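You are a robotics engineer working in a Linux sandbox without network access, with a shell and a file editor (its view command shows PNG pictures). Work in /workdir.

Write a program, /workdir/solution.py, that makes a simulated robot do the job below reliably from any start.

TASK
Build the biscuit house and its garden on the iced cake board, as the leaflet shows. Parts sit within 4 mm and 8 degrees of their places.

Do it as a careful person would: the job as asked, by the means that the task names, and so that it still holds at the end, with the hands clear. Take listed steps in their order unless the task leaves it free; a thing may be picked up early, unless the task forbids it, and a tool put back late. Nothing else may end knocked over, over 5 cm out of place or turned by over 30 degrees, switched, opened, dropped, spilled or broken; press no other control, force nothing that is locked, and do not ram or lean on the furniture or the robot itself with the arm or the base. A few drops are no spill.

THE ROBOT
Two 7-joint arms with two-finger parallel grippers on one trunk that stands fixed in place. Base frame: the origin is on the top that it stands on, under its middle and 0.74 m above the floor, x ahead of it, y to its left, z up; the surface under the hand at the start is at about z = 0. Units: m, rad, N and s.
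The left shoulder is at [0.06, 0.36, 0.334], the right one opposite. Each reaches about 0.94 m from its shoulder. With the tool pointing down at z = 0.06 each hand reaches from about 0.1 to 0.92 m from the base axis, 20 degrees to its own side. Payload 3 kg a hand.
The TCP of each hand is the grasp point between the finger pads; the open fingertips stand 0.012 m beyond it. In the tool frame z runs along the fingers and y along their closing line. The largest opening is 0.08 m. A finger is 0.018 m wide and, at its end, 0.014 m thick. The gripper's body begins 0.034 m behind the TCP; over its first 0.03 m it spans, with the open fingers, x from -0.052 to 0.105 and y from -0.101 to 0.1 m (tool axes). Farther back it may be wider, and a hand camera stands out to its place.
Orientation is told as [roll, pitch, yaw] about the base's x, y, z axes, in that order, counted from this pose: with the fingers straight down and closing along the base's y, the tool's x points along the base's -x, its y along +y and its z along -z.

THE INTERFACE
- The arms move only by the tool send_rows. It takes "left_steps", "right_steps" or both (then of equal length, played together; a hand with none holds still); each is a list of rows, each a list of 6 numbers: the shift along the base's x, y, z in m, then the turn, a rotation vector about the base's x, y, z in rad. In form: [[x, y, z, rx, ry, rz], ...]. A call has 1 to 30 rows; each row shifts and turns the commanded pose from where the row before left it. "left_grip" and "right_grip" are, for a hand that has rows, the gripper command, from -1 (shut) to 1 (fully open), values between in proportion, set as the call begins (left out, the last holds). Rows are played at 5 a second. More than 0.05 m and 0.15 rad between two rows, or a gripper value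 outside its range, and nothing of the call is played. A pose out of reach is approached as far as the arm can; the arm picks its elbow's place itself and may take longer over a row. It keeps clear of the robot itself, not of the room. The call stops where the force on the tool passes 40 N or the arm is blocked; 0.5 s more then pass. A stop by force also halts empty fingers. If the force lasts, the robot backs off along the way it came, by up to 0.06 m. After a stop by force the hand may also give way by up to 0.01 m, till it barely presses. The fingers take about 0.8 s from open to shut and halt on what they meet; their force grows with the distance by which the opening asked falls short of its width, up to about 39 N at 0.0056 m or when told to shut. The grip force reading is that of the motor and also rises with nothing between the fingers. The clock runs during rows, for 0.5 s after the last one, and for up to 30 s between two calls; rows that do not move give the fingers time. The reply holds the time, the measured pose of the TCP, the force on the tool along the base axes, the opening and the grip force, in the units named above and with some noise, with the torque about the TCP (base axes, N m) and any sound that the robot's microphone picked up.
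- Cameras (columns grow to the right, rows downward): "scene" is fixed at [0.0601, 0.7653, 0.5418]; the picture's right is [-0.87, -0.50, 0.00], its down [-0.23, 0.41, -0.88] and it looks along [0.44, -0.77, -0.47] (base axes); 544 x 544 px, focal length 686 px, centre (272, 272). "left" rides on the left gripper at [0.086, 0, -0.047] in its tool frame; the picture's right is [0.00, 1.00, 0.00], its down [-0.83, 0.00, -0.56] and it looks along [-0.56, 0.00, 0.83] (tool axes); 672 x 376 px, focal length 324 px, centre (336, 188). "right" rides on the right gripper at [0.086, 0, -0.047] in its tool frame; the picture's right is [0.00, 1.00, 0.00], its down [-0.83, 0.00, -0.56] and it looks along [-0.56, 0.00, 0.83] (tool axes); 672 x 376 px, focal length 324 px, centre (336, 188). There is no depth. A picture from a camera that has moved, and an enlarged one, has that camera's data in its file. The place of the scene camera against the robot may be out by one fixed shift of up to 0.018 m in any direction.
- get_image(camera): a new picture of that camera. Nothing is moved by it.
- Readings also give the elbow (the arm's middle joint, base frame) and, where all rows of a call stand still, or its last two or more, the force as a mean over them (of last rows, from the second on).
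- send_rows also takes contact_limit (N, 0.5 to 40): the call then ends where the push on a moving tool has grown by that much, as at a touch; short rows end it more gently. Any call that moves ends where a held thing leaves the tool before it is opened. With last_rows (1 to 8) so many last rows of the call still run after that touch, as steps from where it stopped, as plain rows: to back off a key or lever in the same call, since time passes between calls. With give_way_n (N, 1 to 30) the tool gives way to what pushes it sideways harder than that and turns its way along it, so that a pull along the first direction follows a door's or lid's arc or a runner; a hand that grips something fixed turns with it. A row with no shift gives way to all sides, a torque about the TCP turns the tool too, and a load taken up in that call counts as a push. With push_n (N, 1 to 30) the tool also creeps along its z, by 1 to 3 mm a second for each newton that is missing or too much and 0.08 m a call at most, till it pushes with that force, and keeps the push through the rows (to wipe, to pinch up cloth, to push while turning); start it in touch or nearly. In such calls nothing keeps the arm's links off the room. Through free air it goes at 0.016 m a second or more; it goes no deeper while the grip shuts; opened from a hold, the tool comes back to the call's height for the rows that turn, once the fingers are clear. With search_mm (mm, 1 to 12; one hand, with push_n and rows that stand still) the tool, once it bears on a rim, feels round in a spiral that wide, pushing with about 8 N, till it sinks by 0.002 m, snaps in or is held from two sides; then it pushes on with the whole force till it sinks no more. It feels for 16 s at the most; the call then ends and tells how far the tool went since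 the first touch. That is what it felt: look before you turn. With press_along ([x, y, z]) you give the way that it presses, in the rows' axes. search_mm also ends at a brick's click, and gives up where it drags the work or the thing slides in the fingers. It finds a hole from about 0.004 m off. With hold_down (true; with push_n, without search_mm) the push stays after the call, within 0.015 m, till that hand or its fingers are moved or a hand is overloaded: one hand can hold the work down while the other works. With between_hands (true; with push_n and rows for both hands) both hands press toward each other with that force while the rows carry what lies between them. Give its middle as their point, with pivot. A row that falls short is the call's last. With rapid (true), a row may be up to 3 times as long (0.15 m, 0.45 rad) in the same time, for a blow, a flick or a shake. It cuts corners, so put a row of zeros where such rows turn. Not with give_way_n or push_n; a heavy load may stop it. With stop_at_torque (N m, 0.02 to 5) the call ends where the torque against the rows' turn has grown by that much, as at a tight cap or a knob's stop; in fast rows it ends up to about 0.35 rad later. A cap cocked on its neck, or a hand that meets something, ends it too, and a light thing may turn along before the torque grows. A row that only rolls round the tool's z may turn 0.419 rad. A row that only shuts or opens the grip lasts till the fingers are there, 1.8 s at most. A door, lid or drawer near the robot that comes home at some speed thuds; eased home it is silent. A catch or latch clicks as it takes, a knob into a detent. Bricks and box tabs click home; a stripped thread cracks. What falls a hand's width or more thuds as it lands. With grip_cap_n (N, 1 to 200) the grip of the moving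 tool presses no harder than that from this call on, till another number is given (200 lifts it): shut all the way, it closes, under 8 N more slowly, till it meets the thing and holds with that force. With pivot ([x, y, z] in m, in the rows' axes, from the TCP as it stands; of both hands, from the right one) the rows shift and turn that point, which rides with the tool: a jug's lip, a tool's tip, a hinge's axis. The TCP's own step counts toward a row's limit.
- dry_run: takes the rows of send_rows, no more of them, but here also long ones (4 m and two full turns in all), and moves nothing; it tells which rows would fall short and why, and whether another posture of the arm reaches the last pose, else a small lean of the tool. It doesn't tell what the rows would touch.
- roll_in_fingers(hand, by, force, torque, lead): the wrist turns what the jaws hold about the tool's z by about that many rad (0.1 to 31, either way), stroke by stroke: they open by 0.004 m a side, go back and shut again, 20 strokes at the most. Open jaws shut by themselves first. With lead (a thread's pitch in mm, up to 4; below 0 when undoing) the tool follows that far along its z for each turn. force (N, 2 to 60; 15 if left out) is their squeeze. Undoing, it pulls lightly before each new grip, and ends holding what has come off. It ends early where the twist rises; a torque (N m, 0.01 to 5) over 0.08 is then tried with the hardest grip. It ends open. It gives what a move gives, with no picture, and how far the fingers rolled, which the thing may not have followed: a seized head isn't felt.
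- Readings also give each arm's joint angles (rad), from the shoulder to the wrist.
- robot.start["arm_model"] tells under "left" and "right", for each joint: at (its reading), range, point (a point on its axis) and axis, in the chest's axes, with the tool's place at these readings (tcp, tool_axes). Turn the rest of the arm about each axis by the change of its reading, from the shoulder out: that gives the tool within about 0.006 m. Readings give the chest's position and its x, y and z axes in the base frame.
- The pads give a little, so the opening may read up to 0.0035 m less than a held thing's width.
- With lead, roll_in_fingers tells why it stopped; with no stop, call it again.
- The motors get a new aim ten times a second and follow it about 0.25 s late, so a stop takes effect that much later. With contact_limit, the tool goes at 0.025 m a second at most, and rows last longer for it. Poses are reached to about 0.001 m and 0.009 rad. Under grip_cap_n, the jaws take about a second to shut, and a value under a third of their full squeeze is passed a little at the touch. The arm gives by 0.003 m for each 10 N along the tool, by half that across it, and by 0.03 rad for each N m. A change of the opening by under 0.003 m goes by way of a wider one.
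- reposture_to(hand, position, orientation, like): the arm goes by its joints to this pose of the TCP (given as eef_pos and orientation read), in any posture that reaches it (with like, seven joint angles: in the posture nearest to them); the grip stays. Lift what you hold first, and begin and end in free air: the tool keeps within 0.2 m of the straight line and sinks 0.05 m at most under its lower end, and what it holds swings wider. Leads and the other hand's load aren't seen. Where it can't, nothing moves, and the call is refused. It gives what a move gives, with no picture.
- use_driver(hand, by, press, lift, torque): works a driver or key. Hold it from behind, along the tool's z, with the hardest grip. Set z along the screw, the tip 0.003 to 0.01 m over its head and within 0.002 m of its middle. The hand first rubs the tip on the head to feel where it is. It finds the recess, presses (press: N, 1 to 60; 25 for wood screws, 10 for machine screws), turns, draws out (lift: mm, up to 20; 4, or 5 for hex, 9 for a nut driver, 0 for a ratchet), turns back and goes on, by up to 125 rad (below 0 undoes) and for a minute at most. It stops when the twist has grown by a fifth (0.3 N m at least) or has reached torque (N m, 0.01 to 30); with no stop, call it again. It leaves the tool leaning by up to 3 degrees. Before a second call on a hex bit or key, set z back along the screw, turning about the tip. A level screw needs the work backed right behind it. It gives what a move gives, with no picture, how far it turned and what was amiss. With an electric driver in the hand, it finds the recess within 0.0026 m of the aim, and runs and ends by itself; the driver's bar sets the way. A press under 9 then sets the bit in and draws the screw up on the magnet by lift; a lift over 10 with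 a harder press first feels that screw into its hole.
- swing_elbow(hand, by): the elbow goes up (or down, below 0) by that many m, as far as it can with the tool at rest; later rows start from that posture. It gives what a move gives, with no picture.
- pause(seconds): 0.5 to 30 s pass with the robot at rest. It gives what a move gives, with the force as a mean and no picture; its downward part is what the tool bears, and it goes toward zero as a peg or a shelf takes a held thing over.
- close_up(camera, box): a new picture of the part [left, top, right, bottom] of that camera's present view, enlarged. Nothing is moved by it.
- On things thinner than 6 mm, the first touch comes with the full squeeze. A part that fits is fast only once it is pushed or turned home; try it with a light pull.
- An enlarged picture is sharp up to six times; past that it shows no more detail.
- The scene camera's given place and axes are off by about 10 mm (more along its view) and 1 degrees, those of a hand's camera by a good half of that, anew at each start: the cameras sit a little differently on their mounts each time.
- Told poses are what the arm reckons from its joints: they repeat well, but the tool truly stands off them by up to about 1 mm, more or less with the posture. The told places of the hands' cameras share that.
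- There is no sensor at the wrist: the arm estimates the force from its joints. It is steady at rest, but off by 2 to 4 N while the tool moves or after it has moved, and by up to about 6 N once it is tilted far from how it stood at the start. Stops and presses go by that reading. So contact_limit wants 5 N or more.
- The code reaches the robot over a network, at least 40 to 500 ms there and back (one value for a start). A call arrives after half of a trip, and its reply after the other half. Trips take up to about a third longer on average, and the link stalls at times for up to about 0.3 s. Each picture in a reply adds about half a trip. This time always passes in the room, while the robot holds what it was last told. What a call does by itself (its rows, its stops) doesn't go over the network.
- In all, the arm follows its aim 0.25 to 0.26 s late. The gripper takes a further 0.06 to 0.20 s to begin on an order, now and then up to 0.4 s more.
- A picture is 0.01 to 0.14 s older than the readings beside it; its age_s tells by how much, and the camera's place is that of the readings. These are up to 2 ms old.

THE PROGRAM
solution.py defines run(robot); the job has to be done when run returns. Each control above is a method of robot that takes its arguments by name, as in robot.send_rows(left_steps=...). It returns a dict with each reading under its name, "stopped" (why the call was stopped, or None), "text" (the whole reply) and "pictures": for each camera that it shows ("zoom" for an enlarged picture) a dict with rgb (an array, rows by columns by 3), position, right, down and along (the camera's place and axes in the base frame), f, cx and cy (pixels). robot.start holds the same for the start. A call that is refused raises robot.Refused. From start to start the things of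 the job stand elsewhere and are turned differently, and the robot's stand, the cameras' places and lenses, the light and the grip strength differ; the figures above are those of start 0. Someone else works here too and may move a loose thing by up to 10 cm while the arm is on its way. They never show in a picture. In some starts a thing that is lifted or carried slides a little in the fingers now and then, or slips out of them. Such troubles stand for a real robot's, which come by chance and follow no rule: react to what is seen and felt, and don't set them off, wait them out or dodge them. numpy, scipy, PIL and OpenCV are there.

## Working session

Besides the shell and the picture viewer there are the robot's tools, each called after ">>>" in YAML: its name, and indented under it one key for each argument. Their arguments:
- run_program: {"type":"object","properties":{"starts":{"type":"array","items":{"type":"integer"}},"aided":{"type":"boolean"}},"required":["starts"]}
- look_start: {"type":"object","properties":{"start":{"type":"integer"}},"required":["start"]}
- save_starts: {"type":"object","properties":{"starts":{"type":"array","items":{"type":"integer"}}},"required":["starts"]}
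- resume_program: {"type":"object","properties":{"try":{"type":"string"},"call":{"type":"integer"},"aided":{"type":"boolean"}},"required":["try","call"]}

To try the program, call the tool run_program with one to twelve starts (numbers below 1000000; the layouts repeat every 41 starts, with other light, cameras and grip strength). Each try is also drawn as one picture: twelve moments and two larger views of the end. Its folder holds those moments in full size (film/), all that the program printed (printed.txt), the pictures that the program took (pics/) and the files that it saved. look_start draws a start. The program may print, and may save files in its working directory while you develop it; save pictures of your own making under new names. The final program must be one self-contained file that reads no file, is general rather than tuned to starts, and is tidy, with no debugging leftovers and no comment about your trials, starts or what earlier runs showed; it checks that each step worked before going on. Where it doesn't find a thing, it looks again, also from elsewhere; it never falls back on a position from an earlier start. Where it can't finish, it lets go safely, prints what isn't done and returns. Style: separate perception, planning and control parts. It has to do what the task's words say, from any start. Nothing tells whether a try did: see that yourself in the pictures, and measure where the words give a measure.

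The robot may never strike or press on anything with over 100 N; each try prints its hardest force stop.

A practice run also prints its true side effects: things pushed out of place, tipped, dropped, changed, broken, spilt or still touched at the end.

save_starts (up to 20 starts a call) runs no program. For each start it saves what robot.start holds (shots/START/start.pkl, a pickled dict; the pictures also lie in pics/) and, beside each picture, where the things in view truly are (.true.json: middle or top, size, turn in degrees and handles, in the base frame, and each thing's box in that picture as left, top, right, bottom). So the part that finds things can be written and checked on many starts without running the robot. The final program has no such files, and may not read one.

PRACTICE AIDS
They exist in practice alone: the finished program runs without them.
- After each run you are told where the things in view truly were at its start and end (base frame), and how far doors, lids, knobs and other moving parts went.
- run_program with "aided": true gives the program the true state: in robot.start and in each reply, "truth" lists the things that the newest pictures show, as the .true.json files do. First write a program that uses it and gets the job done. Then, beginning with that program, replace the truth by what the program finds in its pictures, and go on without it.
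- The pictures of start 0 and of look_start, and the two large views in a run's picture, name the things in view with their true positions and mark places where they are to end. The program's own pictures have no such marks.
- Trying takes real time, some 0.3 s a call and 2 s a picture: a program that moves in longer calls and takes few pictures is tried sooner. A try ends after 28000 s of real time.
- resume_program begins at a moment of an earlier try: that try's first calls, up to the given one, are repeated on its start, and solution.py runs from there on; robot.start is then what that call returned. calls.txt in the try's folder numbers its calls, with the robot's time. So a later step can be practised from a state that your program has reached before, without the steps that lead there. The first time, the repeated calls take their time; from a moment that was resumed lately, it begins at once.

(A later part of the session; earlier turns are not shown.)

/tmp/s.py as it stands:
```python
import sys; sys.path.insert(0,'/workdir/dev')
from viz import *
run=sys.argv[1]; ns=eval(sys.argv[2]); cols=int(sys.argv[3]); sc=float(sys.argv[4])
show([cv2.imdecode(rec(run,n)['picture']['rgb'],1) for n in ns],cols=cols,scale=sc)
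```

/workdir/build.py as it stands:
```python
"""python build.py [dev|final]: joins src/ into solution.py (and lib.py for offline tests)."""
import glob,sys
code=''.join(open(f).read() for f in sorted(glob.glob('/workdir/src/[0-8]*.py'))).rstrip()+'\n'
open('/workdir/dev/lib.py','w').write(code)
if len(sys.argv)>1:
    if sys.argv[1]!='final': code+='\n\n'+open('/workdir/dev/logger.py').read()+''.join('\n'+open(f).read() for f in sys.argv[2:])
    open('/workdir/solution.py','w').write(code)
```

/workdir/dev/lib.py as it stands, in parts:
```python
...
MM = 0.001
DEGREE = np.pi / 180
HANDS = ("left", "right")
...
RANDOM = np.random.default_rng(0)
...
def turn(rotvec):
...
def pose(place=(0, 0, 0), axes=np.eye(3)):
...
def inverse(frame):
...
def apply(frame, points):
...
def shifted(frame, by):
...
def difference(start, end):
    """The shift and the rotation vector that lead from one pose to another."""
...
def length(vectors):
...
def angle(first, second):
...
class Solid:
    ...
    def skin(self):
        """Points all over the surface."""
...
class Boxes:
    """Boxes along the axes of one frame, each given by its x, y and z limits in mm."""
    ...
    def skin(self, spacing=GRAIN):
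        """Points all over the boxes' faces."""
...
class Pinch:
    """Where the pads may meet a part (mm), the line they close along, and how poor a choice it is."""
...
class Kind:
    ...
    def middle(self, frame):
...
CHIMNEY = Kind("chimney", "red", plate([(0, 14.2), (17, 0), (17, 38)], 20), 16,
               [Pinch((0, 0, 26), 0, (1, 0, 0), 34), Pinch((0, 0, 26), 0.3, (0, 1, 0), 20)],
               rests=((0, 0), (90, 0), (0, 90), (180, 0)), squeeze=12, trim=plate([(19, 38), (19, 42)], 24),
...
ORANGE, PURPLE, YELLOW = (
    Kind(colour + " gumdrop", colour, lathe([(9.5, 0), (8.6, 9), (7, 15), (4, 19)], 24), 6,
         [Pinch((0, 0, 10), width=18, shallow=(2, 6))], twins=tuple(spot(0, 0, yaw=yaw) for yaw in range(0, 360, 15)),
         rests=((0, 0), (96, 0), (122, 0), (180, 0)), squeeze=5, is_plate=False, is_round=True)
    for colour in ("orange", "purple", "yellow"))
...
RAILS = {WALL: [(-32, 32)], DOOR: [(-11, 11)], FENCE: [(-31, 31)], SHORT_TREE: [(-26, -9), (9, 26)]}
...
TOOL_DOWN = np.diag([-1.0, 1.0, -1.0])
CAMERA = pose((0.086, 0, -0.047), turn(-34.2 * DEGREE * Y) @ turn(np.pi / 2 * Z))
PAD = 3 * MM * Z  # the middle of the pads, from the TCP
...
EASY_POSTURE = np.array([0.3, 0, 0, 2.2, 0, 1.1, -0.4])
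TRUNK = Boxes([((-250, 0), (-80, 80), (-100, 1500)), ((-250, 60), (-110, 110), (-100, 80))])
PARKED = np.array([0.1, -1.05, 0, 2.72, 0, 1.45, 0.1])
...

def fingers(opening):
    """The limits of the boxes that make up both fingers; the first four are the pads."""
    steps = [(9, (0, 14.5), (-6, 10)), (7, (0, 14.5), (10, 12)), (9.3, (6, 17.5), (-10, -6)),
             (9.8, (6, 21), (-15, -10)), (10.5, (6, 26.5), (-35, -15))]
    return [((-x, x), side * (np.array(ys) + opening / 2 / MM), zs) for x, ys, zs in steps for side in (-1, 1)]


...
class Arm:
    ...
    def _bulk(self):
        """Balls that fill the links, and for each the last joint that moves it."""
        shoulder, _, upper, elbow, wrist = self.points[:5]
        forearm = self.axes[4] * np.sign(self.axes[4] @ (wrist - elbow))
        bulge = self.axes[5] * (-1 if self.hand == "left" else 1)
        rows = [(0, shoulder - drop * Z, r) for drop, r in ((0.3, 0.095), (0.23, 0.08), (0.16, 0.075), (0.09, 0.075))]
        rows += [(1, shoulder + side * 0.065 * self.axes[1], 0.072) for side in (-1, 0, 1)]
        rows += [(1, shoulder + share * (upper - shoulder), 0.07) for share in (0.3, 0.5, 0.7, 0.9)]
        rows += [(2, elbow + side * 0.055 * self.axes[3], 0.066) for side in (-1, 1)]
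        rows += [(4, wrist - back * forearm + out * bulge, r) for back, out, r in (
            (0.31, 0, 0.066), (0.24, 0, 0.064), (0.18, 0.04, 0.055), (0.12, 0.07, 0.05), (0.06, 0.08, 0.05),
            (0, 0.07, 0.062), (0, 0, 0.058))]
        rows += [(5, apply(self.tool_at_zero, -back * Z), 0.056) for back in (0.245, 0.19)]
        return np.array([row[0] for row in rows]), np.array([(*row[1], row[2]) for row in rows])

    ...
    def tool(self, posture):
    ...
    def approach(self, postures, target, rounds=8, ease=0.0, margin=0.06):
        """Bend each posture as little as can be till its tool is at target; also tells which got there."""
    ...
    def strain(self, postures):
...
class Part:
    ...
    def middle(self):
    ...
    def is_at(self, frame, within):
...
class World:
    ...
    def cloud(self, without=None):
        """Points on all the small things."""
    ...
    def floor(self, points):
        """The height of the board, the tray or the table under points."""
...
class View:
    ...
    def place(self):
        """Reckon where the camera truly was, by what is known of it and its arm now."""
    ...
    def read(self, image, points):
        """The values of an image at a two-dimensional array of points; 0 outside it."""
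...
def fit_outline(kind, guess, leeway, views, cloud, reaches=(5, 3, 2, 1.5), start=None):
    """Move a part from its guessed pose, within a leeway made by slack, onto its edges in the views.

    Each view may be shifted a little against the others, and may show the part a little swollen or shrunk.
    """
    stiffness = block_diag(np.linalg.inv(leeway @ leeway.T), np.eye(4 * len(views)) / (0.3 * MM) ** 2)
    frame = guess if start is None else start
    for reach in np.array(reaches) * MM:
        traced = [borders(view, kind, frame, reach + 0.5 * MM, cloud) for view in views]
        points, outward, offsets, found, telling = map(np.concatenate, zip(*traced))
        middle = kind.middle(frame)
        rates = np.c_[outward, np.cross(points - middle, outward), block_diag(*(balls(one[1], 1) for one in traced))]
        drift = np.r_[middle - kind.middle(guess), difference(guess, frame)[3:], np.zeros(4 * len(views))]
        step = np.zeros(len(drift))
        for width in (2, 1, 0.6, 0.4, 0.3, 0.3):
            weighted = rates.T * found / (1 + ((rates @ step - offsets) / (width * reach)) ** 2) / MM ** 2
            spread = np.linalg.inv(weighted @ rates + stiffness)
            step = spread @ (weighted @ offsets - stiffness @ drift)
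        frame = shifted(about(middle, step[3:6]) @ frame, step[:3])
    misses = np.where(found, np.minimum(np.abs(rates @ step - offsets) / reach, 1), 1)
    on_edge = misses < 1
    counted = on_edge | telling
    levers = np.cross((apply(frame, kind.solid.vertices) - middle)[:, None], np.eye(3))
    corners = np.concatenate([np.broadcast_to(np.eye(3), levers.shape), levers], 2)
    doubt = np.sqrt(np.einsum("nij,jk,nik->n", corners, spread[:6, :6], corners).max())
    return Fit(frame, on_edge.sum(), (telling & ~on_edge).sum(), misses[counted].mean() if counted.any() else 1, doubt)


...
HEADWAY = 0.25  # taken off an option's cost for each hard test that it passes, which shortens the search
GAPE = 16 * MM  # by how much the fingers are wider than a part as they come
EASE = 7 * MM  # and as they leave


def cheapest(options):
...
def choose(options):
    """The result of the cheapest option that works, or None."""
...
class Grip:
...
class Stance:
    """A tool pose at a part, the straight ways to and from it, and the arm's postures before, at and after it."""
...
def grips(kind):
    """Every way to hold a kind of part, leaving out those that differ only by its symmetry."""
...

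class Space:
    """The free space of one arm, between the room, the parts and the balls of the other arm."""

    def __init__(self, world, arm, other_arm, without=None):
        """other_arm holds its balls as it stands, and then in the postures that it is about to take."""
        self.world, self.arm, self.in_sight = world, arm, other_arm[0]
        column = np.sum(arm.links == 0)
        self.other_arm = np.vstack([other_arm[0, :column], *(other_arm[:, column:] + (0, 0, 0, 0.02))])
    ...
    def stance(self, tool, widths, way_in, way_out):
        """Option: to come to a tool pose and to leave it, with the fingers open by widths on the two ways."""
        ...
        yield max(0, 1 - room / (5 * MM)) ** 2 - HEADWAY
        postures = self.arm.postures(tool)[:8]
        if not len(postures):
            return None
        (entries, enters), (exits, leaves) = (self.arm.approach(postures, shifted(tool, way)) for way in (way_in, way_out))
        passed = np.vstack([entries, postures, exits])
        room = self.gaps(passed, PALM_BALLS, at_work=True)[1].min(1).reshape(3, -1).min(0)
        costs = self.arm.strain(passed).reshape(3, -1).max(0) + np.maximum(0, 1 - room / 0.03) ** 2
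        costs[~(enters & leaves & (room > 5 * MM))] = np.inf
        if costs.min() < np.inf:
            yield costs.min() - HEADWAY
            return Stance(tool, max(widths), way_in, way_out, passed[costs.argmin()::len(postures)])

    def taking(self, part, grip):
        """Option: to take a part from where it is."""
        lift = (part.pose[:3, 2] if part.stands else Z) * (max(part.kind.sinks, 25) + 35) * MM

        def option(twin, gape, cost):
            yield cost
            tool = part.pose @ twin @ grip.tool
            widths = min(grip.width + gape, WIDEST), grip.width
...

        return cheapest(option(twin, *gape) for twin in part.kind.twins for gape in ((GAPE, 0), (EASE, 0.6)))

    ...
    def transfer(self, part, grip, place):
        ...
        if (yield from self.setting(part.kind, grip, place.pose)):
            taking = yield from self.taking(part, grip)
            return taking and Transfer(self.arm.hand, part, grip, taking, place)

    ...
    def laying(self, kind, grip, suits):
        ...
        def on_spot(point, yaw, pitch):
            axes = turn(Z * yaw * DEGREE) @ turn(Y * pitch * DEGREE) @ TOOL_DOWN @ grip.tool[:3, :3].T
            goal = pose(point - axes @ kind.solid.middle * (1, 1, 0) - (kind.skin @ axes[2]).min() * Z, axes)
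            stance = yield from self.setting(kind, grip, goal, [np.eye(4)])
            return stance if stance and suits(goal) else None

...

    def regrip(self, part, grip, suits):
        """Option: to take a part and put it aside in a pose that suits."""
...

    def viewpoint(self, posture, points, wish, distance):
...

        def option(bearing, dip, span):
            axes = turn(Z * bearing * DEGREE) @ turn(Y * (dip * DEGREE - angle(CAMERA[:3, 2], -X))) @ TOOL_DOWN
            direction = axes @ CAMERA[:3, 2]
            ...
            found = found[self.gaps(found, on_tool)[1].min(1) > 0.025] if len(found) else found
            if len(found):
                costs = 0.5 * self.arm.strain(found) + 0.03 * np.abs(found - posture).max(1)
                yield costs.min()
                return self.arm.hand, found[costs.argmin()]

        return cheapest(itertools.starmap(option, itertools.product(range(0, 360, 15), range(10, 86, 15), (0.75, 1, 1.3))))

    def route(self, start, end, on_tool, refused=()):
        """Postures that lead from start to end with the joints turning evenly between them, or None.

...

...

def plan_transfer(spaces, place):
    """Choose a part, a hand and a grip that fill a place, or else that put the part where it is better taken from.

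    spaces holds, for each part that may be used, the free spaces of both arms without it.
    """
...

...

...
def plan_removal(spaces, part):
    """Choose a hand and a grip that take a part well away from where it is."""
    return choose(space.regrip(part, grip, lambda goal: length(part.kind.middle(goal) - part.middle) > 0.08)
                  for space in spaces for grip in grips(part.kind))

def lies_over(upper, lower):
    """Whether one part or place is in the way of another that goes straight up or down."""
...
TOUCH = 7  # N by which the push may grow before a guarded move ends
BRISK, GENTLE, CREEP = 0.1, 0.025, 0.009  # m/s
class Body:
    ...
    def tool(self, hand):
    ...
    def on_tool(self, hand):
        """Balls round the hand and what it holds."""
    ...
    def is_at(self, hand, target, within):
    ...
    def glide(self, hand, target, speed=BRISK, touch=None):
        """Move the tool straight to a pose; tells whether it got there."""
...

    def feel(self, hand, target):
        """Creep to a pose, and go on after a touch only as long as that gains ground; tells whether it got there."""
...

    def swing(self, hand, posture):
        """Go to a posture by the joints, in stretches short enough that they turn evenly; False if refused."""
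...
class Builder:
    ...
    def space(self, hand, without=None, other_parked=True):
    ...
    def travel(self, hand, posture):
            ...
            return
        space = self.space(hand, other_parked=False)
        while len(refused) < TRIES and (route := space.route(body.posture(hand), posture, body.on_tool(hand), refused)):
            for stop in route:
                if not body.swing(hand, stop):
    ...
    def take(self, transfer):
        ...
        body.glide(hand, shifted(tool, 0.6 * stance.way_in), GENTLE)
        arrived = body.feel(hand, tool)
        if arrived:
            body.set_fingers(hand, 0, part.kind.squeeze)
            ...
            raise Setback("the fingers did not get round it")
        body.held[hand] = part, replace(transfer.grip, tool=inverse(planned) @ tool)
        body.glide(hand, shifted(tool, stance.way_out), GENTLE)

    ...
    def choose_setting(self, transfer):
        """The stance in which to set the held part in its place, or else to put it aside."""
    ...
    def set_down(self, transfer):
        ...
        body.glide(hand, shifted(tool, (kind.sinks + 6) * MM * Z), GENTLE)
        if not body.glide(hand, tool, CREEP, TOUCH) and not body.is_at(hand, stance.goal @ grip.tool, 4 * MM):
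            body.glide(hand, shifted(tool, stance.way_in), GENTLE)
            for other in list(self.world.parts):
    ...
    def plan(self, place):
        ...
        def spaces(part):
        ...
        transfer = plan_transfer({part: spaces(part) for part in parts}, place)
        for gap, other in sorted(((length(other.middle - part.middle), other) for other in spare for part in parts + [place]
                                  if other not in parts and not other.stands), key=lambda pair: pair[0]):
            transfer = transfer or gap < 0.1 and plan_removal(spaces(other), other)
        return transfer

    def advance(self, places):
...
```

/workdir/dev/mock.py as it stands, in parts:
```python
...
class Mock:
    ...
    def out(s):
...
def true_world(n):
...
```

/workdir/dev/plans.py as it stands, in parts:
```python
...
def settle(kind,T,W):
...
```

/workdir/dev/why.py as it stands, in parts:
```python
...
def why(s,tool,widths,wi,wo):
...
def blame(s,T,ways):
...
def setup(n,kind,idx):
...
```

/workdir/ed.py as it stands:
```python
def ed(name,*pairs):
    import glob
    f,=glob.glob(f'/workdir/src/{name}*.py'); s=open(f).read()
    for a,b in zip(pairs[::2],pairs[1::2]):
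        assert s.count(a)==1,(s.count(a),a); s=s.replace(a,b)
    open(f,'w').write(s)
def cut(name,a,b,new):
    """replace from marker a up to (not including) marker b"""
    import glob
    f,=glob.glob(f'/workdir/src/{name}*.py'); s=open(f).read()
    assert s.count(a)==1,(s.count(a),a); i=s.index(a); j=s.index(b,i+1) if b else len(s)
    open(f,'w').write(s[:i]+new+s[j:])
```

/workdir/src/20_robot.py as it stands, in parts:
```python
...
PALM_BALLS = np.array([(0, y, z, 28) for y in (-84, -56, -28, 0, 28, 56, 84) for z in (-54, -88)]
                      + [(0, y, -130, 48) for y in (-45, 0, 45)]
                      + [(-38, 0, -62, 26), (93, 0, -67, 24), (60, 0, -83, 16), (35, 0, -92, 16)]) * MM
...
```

View /tmp/a.png

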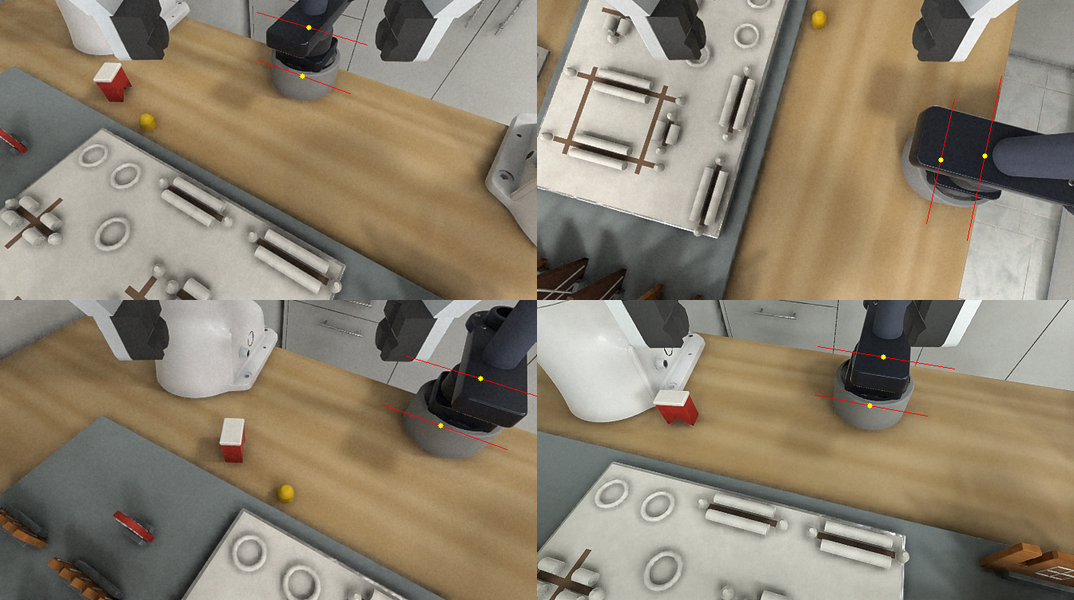

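```bash
cd /workdir; cat > /tmp/e.py <<'E'
from ed import *
ed('20','''TRUNK = Boxes([((-250, 0), (-80, 80), (-100, 1500)), ((-250, 60), (-110, 110), (-100, 80))])''',
'''TRUNK = Boxes([((-250, 70), (-68, 68), (-100, 105)), ((-250, 0), (-45, 45), (0, 600)), ((-250, 0), (-80, 80), (600, 1500))])''',
'''        rows = [(0, shoulder - drop * Z, r) for drop, r in ((0.3, 0.095), (0.23, 0.08), (0.16, 0.075), (0.09, 0.075))]''',
'''        rows = [(0, shoulder - drop * Z, r)
                for drop, r in ((0.31, 0.092), (0.26, 0.08), (0.21, 0.07), (0.17, 0.066), (0.13, 0.068), (0.09, 0.075))]''')
ed('10','''[Pinch((0, 0, 26), 0, (1, 0, 0), 34), Pinch((0, 0, 26), 0.3, (0, 1, 0), 20)],''','''[Pinch((0, 0, 38), 0, (1, 0, 0), 38, (0, 5)), Pinch((0, 0, 38), 0, (0, 1, 0), 24, (0, 5))],''',
'''[Pinch((0, 0, 10), width=18, shallow=(2, 6))]''','''[Pinch((0, 0, 9), width=18, shallow=(3, 5, 7))]''')
ed('30','''    levers = np.cross((apply(frame, kind.solid.vertices) - middle)[:, None], np.eye(3))''',
'''    extremes = kind.solid.vertices * (Z if kind.is_round else 1)
    levers = np.cross((apply(frame, extremes) - middle)[:, None], np.eye(3))''')
ed('40','''range(10, 86, 15), (0.75, 1, 1.3))))''','''range(10, 86, 15), SPANS)))''',
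'''EASE = 7 * MM  # and as they leave
''','''EASE = 7 * MM  # and as they leave
SPANS = (0.75, 1, 1.3, 1.7, 2.2)  # how far a camera may be from a thing, as a share of the distance wished for
''',
'''            if len(found):
                costs = 0.5 * self.arm.strain(found) + 0.03 * np.abs(found - posture).max(1)
                yield costs.min()
                return self.arm.hand, found[costs.argmin()]
''','''            if len(found):
                costs = 0.5 * self.arm.strain(found) + 0.03 * np.abs(found - posture).max(1)
                yield costs.min() - HEADWAY
                return (self.arm.hand, found[costs.argmin()]) if self.route(posture, found[costs.argmin()], on_tool, 2) else None
''')
cut('40','    def route(','\n\ndef plan_transfer','''    def route(self, start, end, on_tool, effort=4, refused=()):
        """Postures that lead from start to end with the joints turning evenly between them, or None.

        With more effort it tries more detours and narrower gaps. It does not set out toward a refused posture.
        """
        places, gaps = self.gaps(np.array([start, end]), on_tool)

        def free(postures, margin):
            centres, room = self.gaps(postures, on_tool)
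            near_ends = gaps - 2 * MM + 0.3 * np.maximum(0, length(centres[:, None] - places) - 0.05)
            return (room > np.minimum(margin, near_ends.min(1))).all(1)

        def passable(first, second, margin):
            way = np.linspace(first, second, 2 + int(np.abs(second - first) @ (30, 30, 20, 25, 12, 14, 6)))
            return free(way[len(way) // 8::len(way) // 4 + 1], margin).all() and free(way, margin).all()

        stops = [start, end, PARKED]
        for posture, by in itertools.product((start, end), (0.07 * Z, 0.16 * Z, -0.1 * X, 0.1 * X, 0.12 * Y, -0.12 * Y)):
            stops.append(self.arm.approach(posture[None], shifted(self.arm.tool(posture), by), margin=0.15)[0][0])
        stops = np.array(stops)
        for margin, extra in ((0.03, 0), (0.022, 30), (0.014, 40), (0.008, 40))[:effort]:
            first, second = RANDOM.choice(stops, (2, 8 * extra + 1))
            between = first + RANDOM.random((len(first), 1)) * (second - first + 0.5 * RANDOM.normal(size=first.shape))
            between = np.clip(between, self.arm.range[0] + 0.15, self.arm.range[1] - 0.15)
            stops = np.vstack([stops, between[free(between, margin)][:extra]])
            heap, unreached = [(0, 0, [0])], set(np.flatnonzero(free(stops, margin)))
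            while heap:
                _, cost, path = heapq.heappop(heap)
                if path[-1] not in unreached or len(path) > 1 and not passable(*stops[path[-2:]], margin):
                    continue
                if path[-1] == 1:
                    return list(stops[path[1:]])
                unreached.remove(path[-1])
                for node in unreached:
                    if len(path) > 1 or all(length(stops[node] - posture) > 0.1 for posture in refused):
                        further = cost + 0.3 + length(stops[node] - stops[path[-1]])
                        heapq.heappush(heap, (further + 1.5 * length(end - stops[node]), further, path + [node]))
        return None
''')
ed('60','''(route := space.route(body.posture(hand), posture, body.on_tool(hand), refused)):
            for stop in route:''','''(route := space.route(body.posture(hand), posture, on_tool, refused=refused)):
            for stop in route:''',
'''        space = self.space(hand, other_parked=False)
''','''        space, on_tool = self.space(hand, other_parked=False), body.on_tool(hand)
''',
'''        if not body.glide(hand, tool, CREEP, TOUCH) and not body.is_at(hand, stance.goal @ grip.tool, 4 * MM):
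''','''        arrived = body.feel(hand, tool, 3 if kind in RAILS or kind.is_round else 1)
        if not arrived and not body.is_at(hand, stance.goal @ grip.tool, 4 * MM):
''',
'''        arrived = body.feel(hand, tool)
''','''        arrived = body.feel(hand, tool, 1) or body.is_at(hand, tool, 3.5 * MM)
''',
'''inverse(planned) @ tool)
''','''inverse(planned) @ body.tool(hand))
''')
cut('60','''        for gap, other in sorted(''','''        return transfer
''','''        if not transfer and parts:
            crowding = {other: other.skin[:, 2].max() - min(length(other.middle - one.middle) for one in parts + [place])
                        for other in spare if other not in parts}
            for other in sorted(crowding, key=crowding.get, reverse=True)[:4]:
                transfer = transfer or plan_removal(spaces(other), other)
''')
cut('50','    def feel(','    def swing(','''    def feel(self, hand, target, touches):
        """Creep to a pose, giving up after so many touches or one that gained no ground; tells whether it got there."""
        for _ in range(touches):
            before = length(difference(self.tool(hand), target)[:3])
            if self.glide(hand, target, CREEP, TOUCH):
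                return True
            if length(difference(self.tool(hand), target)[:3]) > before - MM:
                break
        return False

''')
E
python - < /tmp/e.py; python build.py; (timeout 280 python dev/plans.py 5 7 > /tmp/o1 2>&1 &) ; timeout 280 python dev/plans.py 11 16 37 | sed -E 's/ +/ /g'; sleep 5; sed -E 's/ +/ /g' /tmp/o1
```

```text
11 yellow gumdrop right 11.7s [ 0.55 -0.57] [ 0. 0. 15.] take [ 0. 0. -0.] set [ 0. 0. -45.] ASIDE [ 0.355 -0.015 0.01 ] tilt 0
11 orange gumdrop NO PLAN 11.0s [ 194.5 -342.7 13.9] [ 122. 0. -146.]
16 tall tree half right 3.9s [ 0.47 -0.44] [ 0. 0. 63.] take [ 0. 0. 90.] set [ 0. 0. 90.] ASIDE [0.424 0.185 0.01 ] tilt 0
37 purple gumdrop right 17.2s [ 0.18 -0.23] [-7. 0. 2.] take [ 0. 45. 93.] set [ 0. -30. 180.] ASIDE [ 0.274 -0.195 0.021] tilt 105
37 purple gumdrop left 14.9s [ 0.27 -0.2 ] [10. 0. 9.] take [-0. -6. -0.] set [-0. 45. 45.] ASIDE [0.36 0.19 0.017] tilt 45
5 door left 3.5s [ 0.26 -0.34] [-2. 0. 36.] take [ 0. -30. -90.] set [ 0. -30. -90.] ASIDE [ 0.255 -0.34 0.01 ] tilt 0
5 fence right 13.7s [ 0.31 -0.34] [ 0. 0. 25.] take [ 0. 0. -90.] set [ 0. 0. 90.] ASIDE [0.19 0.185 0.01 ] tilt 0
5 short tree half right 9.3s [ 0.37 -0.34] [ 2. 0. 44.] take [-0. 15. 90.] set [ 0. 15. -90.] ASIDE [0.236 0.185 0.01 ] tilt 0
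5 short tree half right 9.1s [0.24 0.18] [ 0. 0. 31.] take [ 0. 0. -90.] set [ 0. 0. 90.] ASIDE [0.328 0.185 0.01 ] tilt 0
5 short tree half right 9.2s [0.33 0.18] [ 0. 0. 31.] take [ 0. 0. 90.] set [ 0. 0. 90.] ASIDE [0.236 0.185 0.01 ] tilt 0
5 short tree half right 8.7s [0.24 0.18] [ 0. 0. 31.] take [ 0. 0. 90.] set [ 0. 0. 90.] ASIDE [0.328 0.185 0.01 ] tilt 0
5 chimney NO PLAN 0.0s [ 94. -238. -0.] [ 0. 0. -80.]
7 yellow gumdrop right 13.9s [ 0.56 -0.24] [10. 0. 12.] take [ 0. -21. 8.] set [ -0. 45. -45.] ASIDE [ 0.278 -0.198 0.015] tilt 30
```

```bash
cd /workdir; cat > /tmp/e.py <<'E'
from ed import *
cut('40','''        postures = self.arm.postures(tool)[:8]
        if not len(postures):''','    def taking(','''        postures = self.arm.postures(tool)[:8]
        for hope in (-0.06, -0.025, -0.008, np.inf):  # how near to a free posture it must come for the search to go on
            if not len(postures):
                break
            (entries, enters), (exits, leaves) = (self.arm.approach(postures, shifted(tool, way)) for way in (way_in, way_out))
            passed = np.vstack([entries, postures, exits])
            room = self.gaps(passed, PALM_BALLS, at_work=True)[1].min(1).reshape(3, -1).min(0)
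            room = np.where(enters & leaves, room, np.minimum(room, 0) - 0.02)
            costs = self.arm.strain(passed).reshape(3, -1).max(0) + np.maximum(0, 1 - room / 0.03) ** 2
            costs[room < 5 * MM] = np.inf
            if costs.min() < np.inf:
                yield costs.min() - HEADWAY
                return Stance(tool, max(widths), way_in, way_out, passed[costs.argmin()::len(postures)])
            if room.max() < hope:
                break
            yield 0.5
            postures = self.arm.variants(postures[room.argmax()], tool)

''')
s=open('src/20_robot.py').read().rstrip('\n')+'''

    def variants(self, posture, target):
        """Postures round a given one that keep the tool at target."""
        found, good = self.approach(posture + RANDOM.normal(size=(20, 7)) * 0.4, target, 14, margin=0.11)
        return found[good]


'''
open('src/20_robot.py','w').write(s)
cut('60','''        if not transfer and parts:''','''        return transfer
''','''        if parts and not transfer:
            for other in sorted(spare, key=partial(crowding, parts[0], place), reverse=True)[:4]:
                transfer = transfer or plan_removal(spaces(other), other)
''')
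ed('40','''def lies_over(''','''def crowding(part, place, other):
    """How likely it is that moving one part helps the hand to bring another, or the same one, to its place."""
    if other is part:
        return -1 if part.stands else 1
    return other.skin[:, 2].max() - min(length(other.middle - one.middle) for one in [part] + [place] * (not other.stands))


def lies_over(''')
E
python - < /tmp/e.py; python build.py; (timeout 280 python dev/plans.py 5 > /tmp/o1 2>&1 &) ; timeout 280 python dev/plans.py 11 | sed -E 's/ +/ /g'; sleep 15; sed -E 's/ +/ /g' /tmp/o1
```

```text
11 yellow gumdrop right 14.9s [ 0.55 -0.57] [ 0. 0. 15.] take [ 0. 0. -15.] set [ 0. 0. -45.] ASIDE [ 0.355 -0.015 0.01 ] tilt 0
11 orange gumdrop NO PLAN 15.0s [ 194.5 -342.7 13.9] [ 122. 0. -146.]
```

```bash
cd /workdir; sed -E 's/ +/ /g' /tmp/o1; cat > /tmp/p.py <<'E'
import sys; sys.path.insert(0,'/workdir/dev')
from why import *
b,W,p=setup(11,ORANGE,14); out=[]; C=collections.Counter(); print(p.skin[:,2].min(),p.middle)
for h in HANDS:
    s=b.space(h,p)
    for g in grips(ORANGE):
        for tw in ORANGE.twins:
            T=p.pose@tw@g.tool; ways=(-.065*T[:3,2],.06*Z); w=why(s,T,(g.width+EASE,g.width),*ways); C[h,w]+=1
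            if w=='arm': out.append((blame(s,T,ways),h))
print(C)
for o in sorted([o for o in out if o[0]])[-3:]: print(o)
E
python /tmp/p.py | sed -E 's/ +/ /g'; python /tmp/s.py 009_start11 "[13,14]" 2 0.9
```

```text
-3.469446951953614e-18 [ 0.19 -0.336 0.00885089]
Counter({('left', 'hand'): 934, ('right', 'hand'): 934, ('left', 'tilt'): 792, ('right', 'tilt'): 792, ('left', 'arm'): 2, ('right', 'ik'): 2})
((-94, 'stage 0 ball 7 other -32(8)', [0.07, -0.27, 0.28], [1.3, 1.0, 0.1, 1.4, -0.4, 0.9, 0.8]), 'left')
((-93, 'stage 0 ball 7 other -31(8)', [0.08, -0.27, 0.28], [1.3, 1.0, 0.2, 1.4, -0.4, 0.9, -2.3]), 'left')
```

View /tmp/a.png

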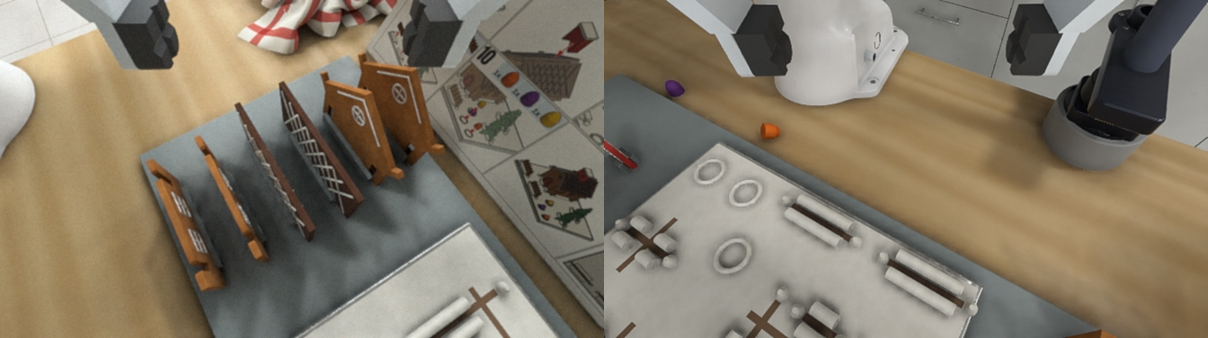

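```bash
cd /workdir; cat > /tmp/e.py <<'E'
from ed import *
ed('40','''    def taking(self, part, grip):
        """Option: to take a part from where it is."""''','''    def taking(self, part, grip, twins=None):
        """Option: to take a part from where it is, with a grip or one that is the same by its symmetry."""''',
'''for twin in part.kind.twins for gape in''','''for twin in twins or part.kind.twins for gape in''',
'''    def regrip(self, part, grip, suits):''','''    def regrip(self, part, grip, suits, twins=None):''',
'''        taking = yield from self.taking(part, grip)
        if taking and''','''        taking = yield from self.taking(part, grip, twins)
        if taking and''',
'''goal, [np.eye(4)])''','''goal, AS_IT_IS)''',
'''SPANS = (''','''AS_IT_IS = (np.eye(4),)
SPANS = (''',
'''class Space:''','''def snatches(part):
    """Ways to hold a round part as if it were a ball, with the fingers closing on the level."""
    for yaw, pitch, short in itertools.product(range(0, 360, 10), range(-30, 46, 15), (3, 6)):
        axes = pointing(yaw, pitch)
        tool = pose(part.middle + short * MM * Z - axes @ PAD, axes)
        yield Grip(inverse(part.pose) @ tool, part.kind.pinches[0].width * MM, 2 + 0.06 * short)


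class Space:''',
'''turn(Z * yaw * DEGREE) @ turn(Y * pitch * DEGREE) @ TOOL_DOWN @ grip''','''pointing(yaw, pitch) @ grip''',
'''turn(Y * pitch * DEGREE) @ TOOL_DOWN @ grip''','''pointing(0, pitch) @ grip''',
'''turn(Z * bearing * DEGREE) @ turn(Y * (dip * DEGREE - angle(CAMERA[:3, 2], -X))) @ TOOL_DOWN''','''pointing(bearing, dip - angle(CAMERA[:3, 2], -X) / DEGREE)''')
cut('40','''    return choose(space.regrip(part, grip, lambda goal''','def crowding','''    def is_away(goal):
        return length(part.kind.middle(goal) - part.middle) > 0.08

    ways = [(grip, None) for grip in grips(part.kind)]
    if part.kind.is_round:
        ways += [(grip, AS_IT_IS) for grip in snatches(part)]
    return choose(space.regrip(part, grip, is_away, twins) for space in spaces for grip, twins in ways)


''')
ed('20','''def fingers(opening):''','''def pointing(yaw, pitch):
    """The tool's axes, from degrees."""
    return turn(Z * yaw * DEGREE) @ turn(Y * pitch * DEGREE) @ TOOL_DOWN


def fingers(opening):''')
E
python - < /tmp/e.py; python build.py; python build.py dev; cat > dev/stress.py <<'E'
import sys; sys.path.insert(0,'/workdir/dev')
from plans import *
from why import setup
rng=np.random.default_rng(int(sys.argv[1]))
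for it in range(int(sys.argv[2])):
    n=int(rng.integers(41)); W=true_world(n); loose=[p.kind for p in W.parts if not p.kind.is_plate]
    if not loose: continue
    kind=loose[rng.integers(len(loose))]; idx=[p.kind for p in W.places].index(kind)
    b,W,p=setup(n,kind,idx); tree=cKDTree(W.cloud(p)); b.confirm=lambda *a:None
    while True:
        a=rng.uniform(0,6.28); c=p.middle+rng.uniform(.04,.1)*np.array([np.cos(a),np.sin(a),0]); c[2]=W.floor(c); T=pose(c,turn(Z*rng.uniform(0,6.28))); sk=apply(T,kind.skin)
        if np.ptp(W.floor(sk))==0 and tree.query(sk)[0].min()>.005 and W.room(sk).min()>.005 and length(c[:2]-(.06,-.36))>.11 and length(c[:2])>.09: break
    p.pose=T; pl=W.places[idx]; log=[]; t=time.time()
    for k in range(4):
        plan=b.plan(pl)
        if not plan: log.append('NOPLAN'); break
        q=plan.part; sp=b.space(plan.hand)
        if not sp.route(PARKED,plan.taking.postures[0],b.body.on_tool(plan.hand)): log.append('NOROUTE')
        b.body.held[plan.hand]=q,replace(plan.grip,tool=inverse(q.pose)@plan.taking.tool); st=b.choose_setting(plan); b.body.held.clear()
        q.pose=st.goal if plan.place else settle(q.kind,st.goal,W)
        if plan.place: break
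        log.append('aside '+q.kind.name)
    print(n,kind.name,c.round(3),(c-W.board[:3,3])[:2].round(3),'%.0fs'%(time.time()-t),*log,flush=True)
E
(python dev/plans.py 11 > /tmp/o1 2>&1; python dev/stress.py 1 60 > /tmp/o2 2>&1 ) &
sleep 1; echo started
```

```text
started
```

>>> run_program:
  starts: [5,7,11,16]
  aided: true

```text
start 5: the program ran to its end; ended at 887 s after 383 calls; force stops 0; side effects: none; picture: runs/013_start5/film.png
truly, at the start (base frame, m): biscuit wall middle [0.19, 0.185, 0.039], turned -90.0 degrees; biscuit roof middle [0.282, 0.185, 0.045], turned -90.0 degrees; biscuit gable middle [0.374, 0.185, 0.06], turned -90.0 degrees; biscuit fence middle [0.31, -0.34, 0.027], turned -90.0 degrees; short tree half middle [0.365, -0.34, 0.034], turned -90.0 degrees; tall tree half middle [0.42, -0.34, 0.048], turned -90.0 degrees; biscuit wall middle [0.236, 0.185, 0.039], turned -90.0 degrees; biscuit roof middle [0.328, 0.185, 0.045], turned -90.0 degrees; biscuit gable middle [0.42, 0.185, 0.06], turned -90.0 degrees; biscuit fence middle [0.31, -0.445, 0.027], turned -90.0 degrees; short tree half middle [0.365, -0.445, 0.034], turned -90.0 degrees; tall tree half middle [0.42, -0.445, 0.048], turned -90.0 degrees; biscuit door middle [0.255, -0.34, 0.032], turned -90.0 degrees; biscuit chimney middle [0.094, -0.238, 0.021], turned -80.0 degrees; yellow gumdrop middle [0.477, -0.35, 0.01], turned -173.0 degrees; purple gumdrop middle [0.487, -0.282, 0.01], turned -49.0 degrees
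truly, at the end (base frame, m): biscuit wall middle [0.34, -0.005, 0.052], turned 179.0 degrees; biscuit roof middle [0.339, -0.075, 0.101], turned 0.0 degrees; biscuit gable middle [0.297, -0.045, 0.073], turned -90.0 degrees; biscuit fence middle [0.281, 0.185, 0.027], turned 90.0 degrees; short tree half middle [0.31, -0.34, 0.034], turned -91.0 degrees; tall tree half middle [0.42, -0.34, 0.048], turned -90.0 degrees; biscuit wall middle [0.34, -0.085, 0.052], turned 179.0 degrees; biscuit roof middle [0.339, -0.015, 0.101], turned -180.0 degrees; biscuit gable middle [0.384, -0.045, 0.073], turned -90.0 degrees; biscuit fence middle [0.31, -0.445, 0.027], turned -90.0 degrees; short tree half middle [0.365, -0.445, 0.034], turned -90.0 degrees; tall tree half middle [0.42, -0.445, 0.048], turned -90.0 degrees; biscuit door middle [0.276, -0.044, 0.045], turned 90.0 degrees; biscuit chimney middle [0.094, -0.238, 0.021], turned -80.0 degrees; yellow gumdrop middle [0.477, -0.35, 0.01], turned -173.0 degrees; purple gumdrop middle [0.487, -0.282, 0.01], turned -49.0 degrees
At the chimney: there is no free route for the right arm.
At the chimney: there is no free route for the right arm.
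At the chimney: it met something on the way down.
At the chimney: the fingers did not get round it.
At the chimney: there is no free route for the right arm.
At the chimney: there is no free route for the right arm.
At the chimney: there is no free route for the right arm.
At the chimney: there is no free route for the right arm.
Stopped: too many tries have failed.
Not in its place: chimney, short tree half, short tree half, tall tree half, tall tree half, fence, fence, orange gumdrop, purple gumdrop, yellow gumdrop.
calls 355 views 84 clock 886.4 cpu 128

start 7: the program ran to its end; ended at 1203 s after 575 calls; force stops 0; side effects: none; picture: runs/013_start7/film.png
truly, at the start (base frame, m): biscuit wall middle [0.24, 0.285, 0.039], turned -90.0 degrees; biscuit roof middle [0.332, 0.285, 0.045], turned -90.0 degrees; biscuit gable middle [0.424, 0.285, 0.06], turned -90.0 degrees; biscuit fence middle [0.36, -0.24, 0.027], turned -90.0 degrees; short tree half middle [0.415, -0.24, 0.034], turned -90.0 degrees; tall tree half middle [0.47, -0.24, 0.048], turned -90.0 degrees; biscuit wall middle [0.286, 0.285, 0.039], turned -90.0 degrees; biscuit roof middle [0.378, 0.285, 0.045], turned -90.0 degrees; biscuit gable middle [0.47, 0.285, 0.06], turned -90.0 degrees; biscuit fence middle [0.36, -0.345, 0.027], turned -90.0 degrees; short tree half middle [0.415, -0.345, 0.034], turned -90.0 degrees; tall tree half middle [0.47, -0.345, 0.048], turned -90.0 degrees; biscuit door middle [0.305, -0.24, 0.032], turned -90.0 degrees; biscuit chimney middle [0.192, -0.266, 0.021], turned -82.0 degrees; yellow gumdrop middle [0.55, -0.24, 0.009], turned -82.0 degrees; purple gumdrop middle [0.169, -0.139, 0.01], turned 49.0 degrees
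truly, at the end (base frame, m): biscuit wall middle [0.39, 0.015, 0.052], turned 179.0 degrees; biscuit roof middle [0.389, 0.024, 0.101], turned -1.0 degrees; biscuit gable middle [0.435, 0.054, 0.073], turned 90.0 degrees; biscuit fence middle [0.258, 0.11, 0.04], turned -90.0 degrees; short tree half middle [0.351, -0.119, 0.047], turned -90.0 degrees; tall tree half middle [0.424, -0.071, 0.061], turned 0.0 degrees; biscuit wall middle [0.39, 0.094, 0.052], turned 180.0 degrees; biscuit roof middle [0.391, 0.084, 0.101], turned 179.0 degrees; biscuit gable middle [0.346, 0.055, 0.073], turned -90.0 degrees; biscuit fence middle [0.256, 0.0, 0.04], turned 90.0 degrees; short tree half middle [0.423, -0.071, 0.047], turned -90.0 degrees; tall tree half middle [0.35, -0.119, 0.061], turned 180.0 degrees; biscuit door middle [0.327, 0.055, 0.045], turned 89.0 degrees; biscuit chimney middle [0.39, 0.054, 0.138], turned 89.0 degrees; yellow gumdrop middle [0.32, -0.045, 0.033], turned 148.0 degrees; purple gumdrop middle [0.27, -0.083, 0.033], turned 51.0 degrees
The house and its garden are built.
calls 575 views 140 clock 1202.6 cpu 112

start 11: the program ran to its end; ended at 2194 s after 1073 calls; force stops 0; side effects: none; picture: runs/013_start11/film.png
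truly, at the start (base frame, m): biscuit wall middle [0.24, 0.085, 0.039], turned -90.0 degrees; biscuit roof middle [0.332, 0.085, 0.045], turned -90.0 degrees; biscuit gable middle [0.424, 0.085, 0.06], turned -90.0 degrees; biscuit fence middle [0.36, -0.44, 0.027], turned -90.0 degrees; short tree half middle [0.415, -0.44, 0.034], turned -90.0 degrees; tall tree half middle [0.47, -0.44, 0.048], turned -90.0 degrees; biscuit wall middle [0.286, 0.085, 0.039], turned -90.0 degrees; biscuit roof middle [0.378, 0.085, 0.045], turned -90.0 degrees; biscuit gable middle [0.47, 0.085, 0.06], turned -90.0 degrees; biscuit fence middle [0.36, -0.545, 0.027], turned -90.0 degrees; short tree half middle [0.415, -0.545, 0.034], turned -90.0 degrees; tall tree half middle [0.47, -0.545, 0.048], turned -90.0 degrees; biscuit door middle [0.305, -0.44, 0.032], turned -90.0 degrees; biscuit chimney middle [0.502, -0.64, 0.021], turned 146.0 degrees; yellow gumdrop middle [0.553, -0.575, 0.01], turned 165.0 degrees; orange gumdrop middle [0.19, -0.336, 0.009], turned -146.0 degrees
truly, at the end (base frame, m): biscuit wall middle [0.391, -0.185, 0.052], turned 180.0 degrees; biscuit roof middle [0.391, -0.115, 0.101], turned -180.0 degrees; biscuit gable middle [0.347, -0.145, 0.073], turned -90.0 degrees; biscuit fence middle [0.257, -0.09, 0.04], turned -90.0 degrees; short tree half middle [0.423, -0.269, 0.047], turned -91.0 degrees; tall tree half middle [0.35, -0.32, 0.061], turned 179.0 degrees; biscuit wall middle [0.391, -0.105, 0.052], turned 180.0 degrees; biscuit roof middle [0.391, -0.175, 0.101], turned 0.0 degrees; biscuit gable middle [0.435, -0.145, 0.073], turned -90.0 degrees; biscuit fence middle [0.258, -0.2, 0.04], turned 90.0 degrees; short tree half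 middle [0.35, -0.319, 0.047], turned -90.0 degrees; tall tree half middle [0.423, -0.269, 0.061], turned 0.0 degrees; biscuit door middle [0.326, -0.145, 0.045], turned 90.0 degrees; biscuit chimney middle [0.391, -0.145, 0.137], turned 90.0 degrees; yellow gumdrop middle [0.321, -0.245, 0.033], turned -40.0 degrees; orange gumdrop middle [0.19, -0.336, 0.009], turned -146.0 degrees
At the door: there is no free route for the right arm.
At the orange gumdrop: the fingers did not get round it.
At the orange gumdrop: there is no free route for the right arm.
At the orange gumdrop: the fingers did not get round it.
At the orange gumdrop: there is no free route for the right arm.
At the orange gumdrop: there is no free route for the right arm.
At the orange gumdrop: there is no free route for the right arm.
At the orange gumdrop: there is no free route for the right arm.
At the orange gumdrop: there is no free route for the right arm.
At the orange gumdrop: there is no free route for the right arm.
At the orange gumdrop: there is no free route for the right arm.
At the orange gumdrop: there is no free route for the right arm.
At the orange gumdrop: there is no free route for the right arm.
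At the orange gumdrop: the fingers did not get round it.
At the orange gumdrop: there is no free route for the left arm.
At the orange gumdrop: there is no free route for the left arm.
At the orange gumdrop: there is no free route for the right arm.
At the orange gumdrop: there is no free route for the right arm.
At the orange gumdrop: there is no free route for the right arm.
At the orange gumdrop: there is no free route for the right arm.
Stopped: too many tries have failed.
Not in its place: orange gumdrop, purple gumdrop.
calls 920 views 175 clock 2193.8 cpu 660

start 16: the program ran to its end; ended at 1358 s after 695 calls; force stops 0; side effects: none; picture: runs/013_start16/film.png
truly, at the start (base frame, m): biscuit wall middle [0.24, 0.185, 0.039], turned -90.0 degrees; biscuit roof middle [0.332, 0.185, 0.045], turned -90.0 degrees; biscuit gable middle [0.424, 0.185, 0.06], turned -90.0 degrees; biscuit fence middle [0.36, -0.34, 0.027], turned -90.0 degrees; short tree half middle [0.415, -0.34, 0.034], turned -90.0 degrees; tall tree half middle [0.47, -0.34, 0.048], turned -90.0 degrees; biscuit wall middle [0.286, 0.185, 0.039], turned -90.0 degrees; biscuit roof middle [0.378, 0.185, 0.045], turned -90.0 degrees; biscuit gable middle [0.47, 0.185, 0.06], turned -90.0 degrees; biscuit fence middle [0.36, -0.445, 0.027], turned -90.0 degrees; short tree half middle [0.415, -0.445, 0.034], turned -90.0 degrees; tall tree half middle [0.47, -0.445, 0.048], turned -90.0 degrees; biscuit door middle [0.305, -0.34, 0.032], turned -90.0 degrees; biscuit chimney middle [0.513, -0.398, 0.025], turned -125.0 degrees; yellow gumdrop middle [0.522, -0.344, 0.01], turned 151.0 degrees; purple gumdrop middle [0.521, -0.214, 0.01], turned -180.0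 degrees
truly, at the end (base frame, m): biscuit wall middle [0.39, -0.085, 0.052], turned 180.0 degrees; biscuit roof middle [0.39, -0.075, 0.102], turned 180.0 degrees; biscuit gable middle [0.347, -0.045, 0.073], turned -90.0 degrees; biscuit fence middle [0.257, 0.011, 0.04], turned -90.0 degrees; short tree half middle [0.35, -0.22, 0.047], turned 91.0 degrees; tall tree half middle [0.423, -0.171, 0.061], turned 1.0 degrees; biscuit wall middle [0.39, -0.005, 0.052], turned -180.0 degrees; biscuit roof middle [0.39, -0.015, 0.102], turned 0.0 degrees; biscuit gable middle [0.434, -0.045, 0.073], turned -90.0 degrees; biscuit fence middle [0.257, -0.1, 0.04], turned 89.0 degrees; short tree half middle [0.424, -0.171, 0.047], turned -90.0 degrees; tall tree half middle [0.35, -0.22, 0.061], turned 180.0 degrees; biscuit door middle [0.326, -0.046, 0.045], turned 91.0 degrees; biscuit chimney middle [0.391, -0.045, 0.138], turned -90.0 degrees; yellow gumdrop middle [0.321, -0.145, 0.033], turned 56.0 degrees; purple gumdrop middle [0.271, -0.182, 0.033], turned 71.0 degrees
At the wall: it has slid in the fingers.
At the roof: it has slid in the fingers.
At the orange gumdrop: there is no free route for the right arm.
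At the orange gumdrop: there is no free route for the right arm.
At the orange gumdrop: there is no free route for the right arm.
The house and its garden are built.
calls 661 views 153 clock 1358.0 cpu 161
```

```bash
cd /workdir; cat /tmp/o1 | sed -E 's/ +/ /g'; grep -E "aside|NO" /tmp/o2 | sed -E 's/ +/ /g'; wc -l /tmp/o2; cat runs/01[23]_start*/log.txt | grep REFUSED | sed -E 's/^\[[^]]*\] REFUSED //; s/\[.*//' | sed -E 's/[0-9.]+/N/g' | sort | uniq -c; for s in 5 11 16; do echo == $s; grep REFUSED runs/013_start$s/log.txt | sed -E 's/ [0-9]+s cpu[0-9]+\] REFUSED (.{40})[^[]*/] /; s/ +/ /g; s/\[ /[/g' | awk '{if ($1!=p) print; p=$1}' | head -12; done
```

```text
11 orange gumdrop left 24.0s [ 0.19 -0.34] [-1. 5. 6.] take [ 0. -15. -160.] set [ 0. 0. -90.] ASIDE [ 0.363 -0.014 0.024] tilt 124
11 orange gumdrop right 31.1s [ 0.36 -0.01] [-3. 8. 11.] take [ 0. 45. 160.] set [ 0. -30. 180.] ASIDE [ 0.278 -0.391 0.015] tilt 32
11 orange gumdrop left 12.9s [ 0.28 -0.4 ] [ 5. 0. 18.] take [ 0. 30. 89.] set [-0. 30. 45.] 
15 yellow gumdrop [ 0.2 -0.248 -0. ] [-0.155 -0.243] 21s aside yellow gumdrop
12 yellow gumdrop [ 0.308 -0.39 0.01 ] [-0.047 -0.385] 5s NOROUTE
11 orange gumdrop [ 0.161 -0.301 -0. ] [-0.194 -0.096] 389s aside yellow gumdrop aside yellow gumdrop aside yellow gumdrop aside yellow gumdrop
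60 /tmp/o2
    216 it found no way there; nothing moved 
== 5
[217] [-1.73 -0.25 0.23 2.89 -1.89 -0.43 -2.48]
[218] [0.1 -0.04 0.65 2.49 -2.26 0.11 -0.58]
[255] [-0.09 -0.01 1.02 2.29 1.62 0.03 -1.46]
[256] [0.46 -0.02 0.3 2.43 1.54 0.08 -1.57]
[257] [0.58 -0.22 0.3 2.6 1.61 0.03 -1.52]
[258] [0.47 -0.03 0.31 2.44 1.49 0.08 -1.51]
[259] [0.6 -0.22 0.3 2.61 1.56 0.03 -1.46]
[260] [0.47 -0.03 0.32 2.45 1.45 0.08 -1.46]
[261] [0.61 -0.22 0.31 2.62 1.52 0.03 -1.41]
[262] [0.47 -0.03 0.32 2.46 1.39 0.09 -1.39]
[263] [0.64 -0.22 0.3 2.63 1.47 0.02 -1.35]
[264] [0.46 -0.03 0.34 2.47 1.33 0.09 -1.33]
== 11
[403] [-0.63 -0.52 0.72 2.89 -1.93 -0.12 -1.62]
[462] [0.18 -0.8 -1.41 2.89 -1.36 1.32 0.07]
[463] [0.18 -0.8 -1.41 2.89 -1.36 1.32 0.07]
[464] [0.18 -0.8 -1.41 2.89 -1.36 1.32 0.07]
[465] [0.18 -0.8 -1.41 2.89 -1.36 1.32 0.07]
[466] [0.18 -0.8 -1.41 2.89 -1.36 1.32 0.07]
[467] [0.18 -0.8 -1.41 2.89 -1.36 1.32 0.07]
[468] [0.18 -0.8 -1.41 2.89 -1.36 1.32 0.07]
[469] [0.18 -0.8 -1.41 2.89 -1.36 1.32 0.07]
[470] [0.18 -0.8 -1.41 2.89 -1.36 1.32 0.07]
[471] [0.18 -0.8 -1.41 2.89 -1.36 1.32 0.07]
[489] [-0.31 -0.1 0.33 2.62 -2.03 -0.31 1.67]
== 16
[500] [-0.65 -1.19 -0.08 2.3 -0.71 1.58 -3.36]
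[521] [-0.76 0.02 1.03 2.8 -0.36 1.48 -1.22]
[523] [-1.8 0.51 1.58 2.89 -0.92 1.12 -2.06]
[525] [-2.1 0.82 1.76 2.89 -1.2 1.08 -2.79]
[527] [-2.1 0.82 1.76 2.89 -1.2 1.08 -2.79]
[529] [-1.44 0.67 1.65 2.94 -1.01 0.9 -2.45]
[530] [-1.44 0.67 1.65 2.94 -1.01 0.9 -2.45]
[531] [-1.44 0.67 1.65 2.94 -1.01 0.9 -2.45]
[532] [-1.44 0.67 1.65 2.94 -1.01 0.9 -2.45]
[533] [-1.41 0.68 1.66 2.94 -1.06 0.94 -2.63]
[534] [-1.41 0.68 1.66 2.94 -1.06 0.94 -2.63]
[535] [-1.41 0.68 1.66 2.94 -1.06 0.94 -2.63]
```

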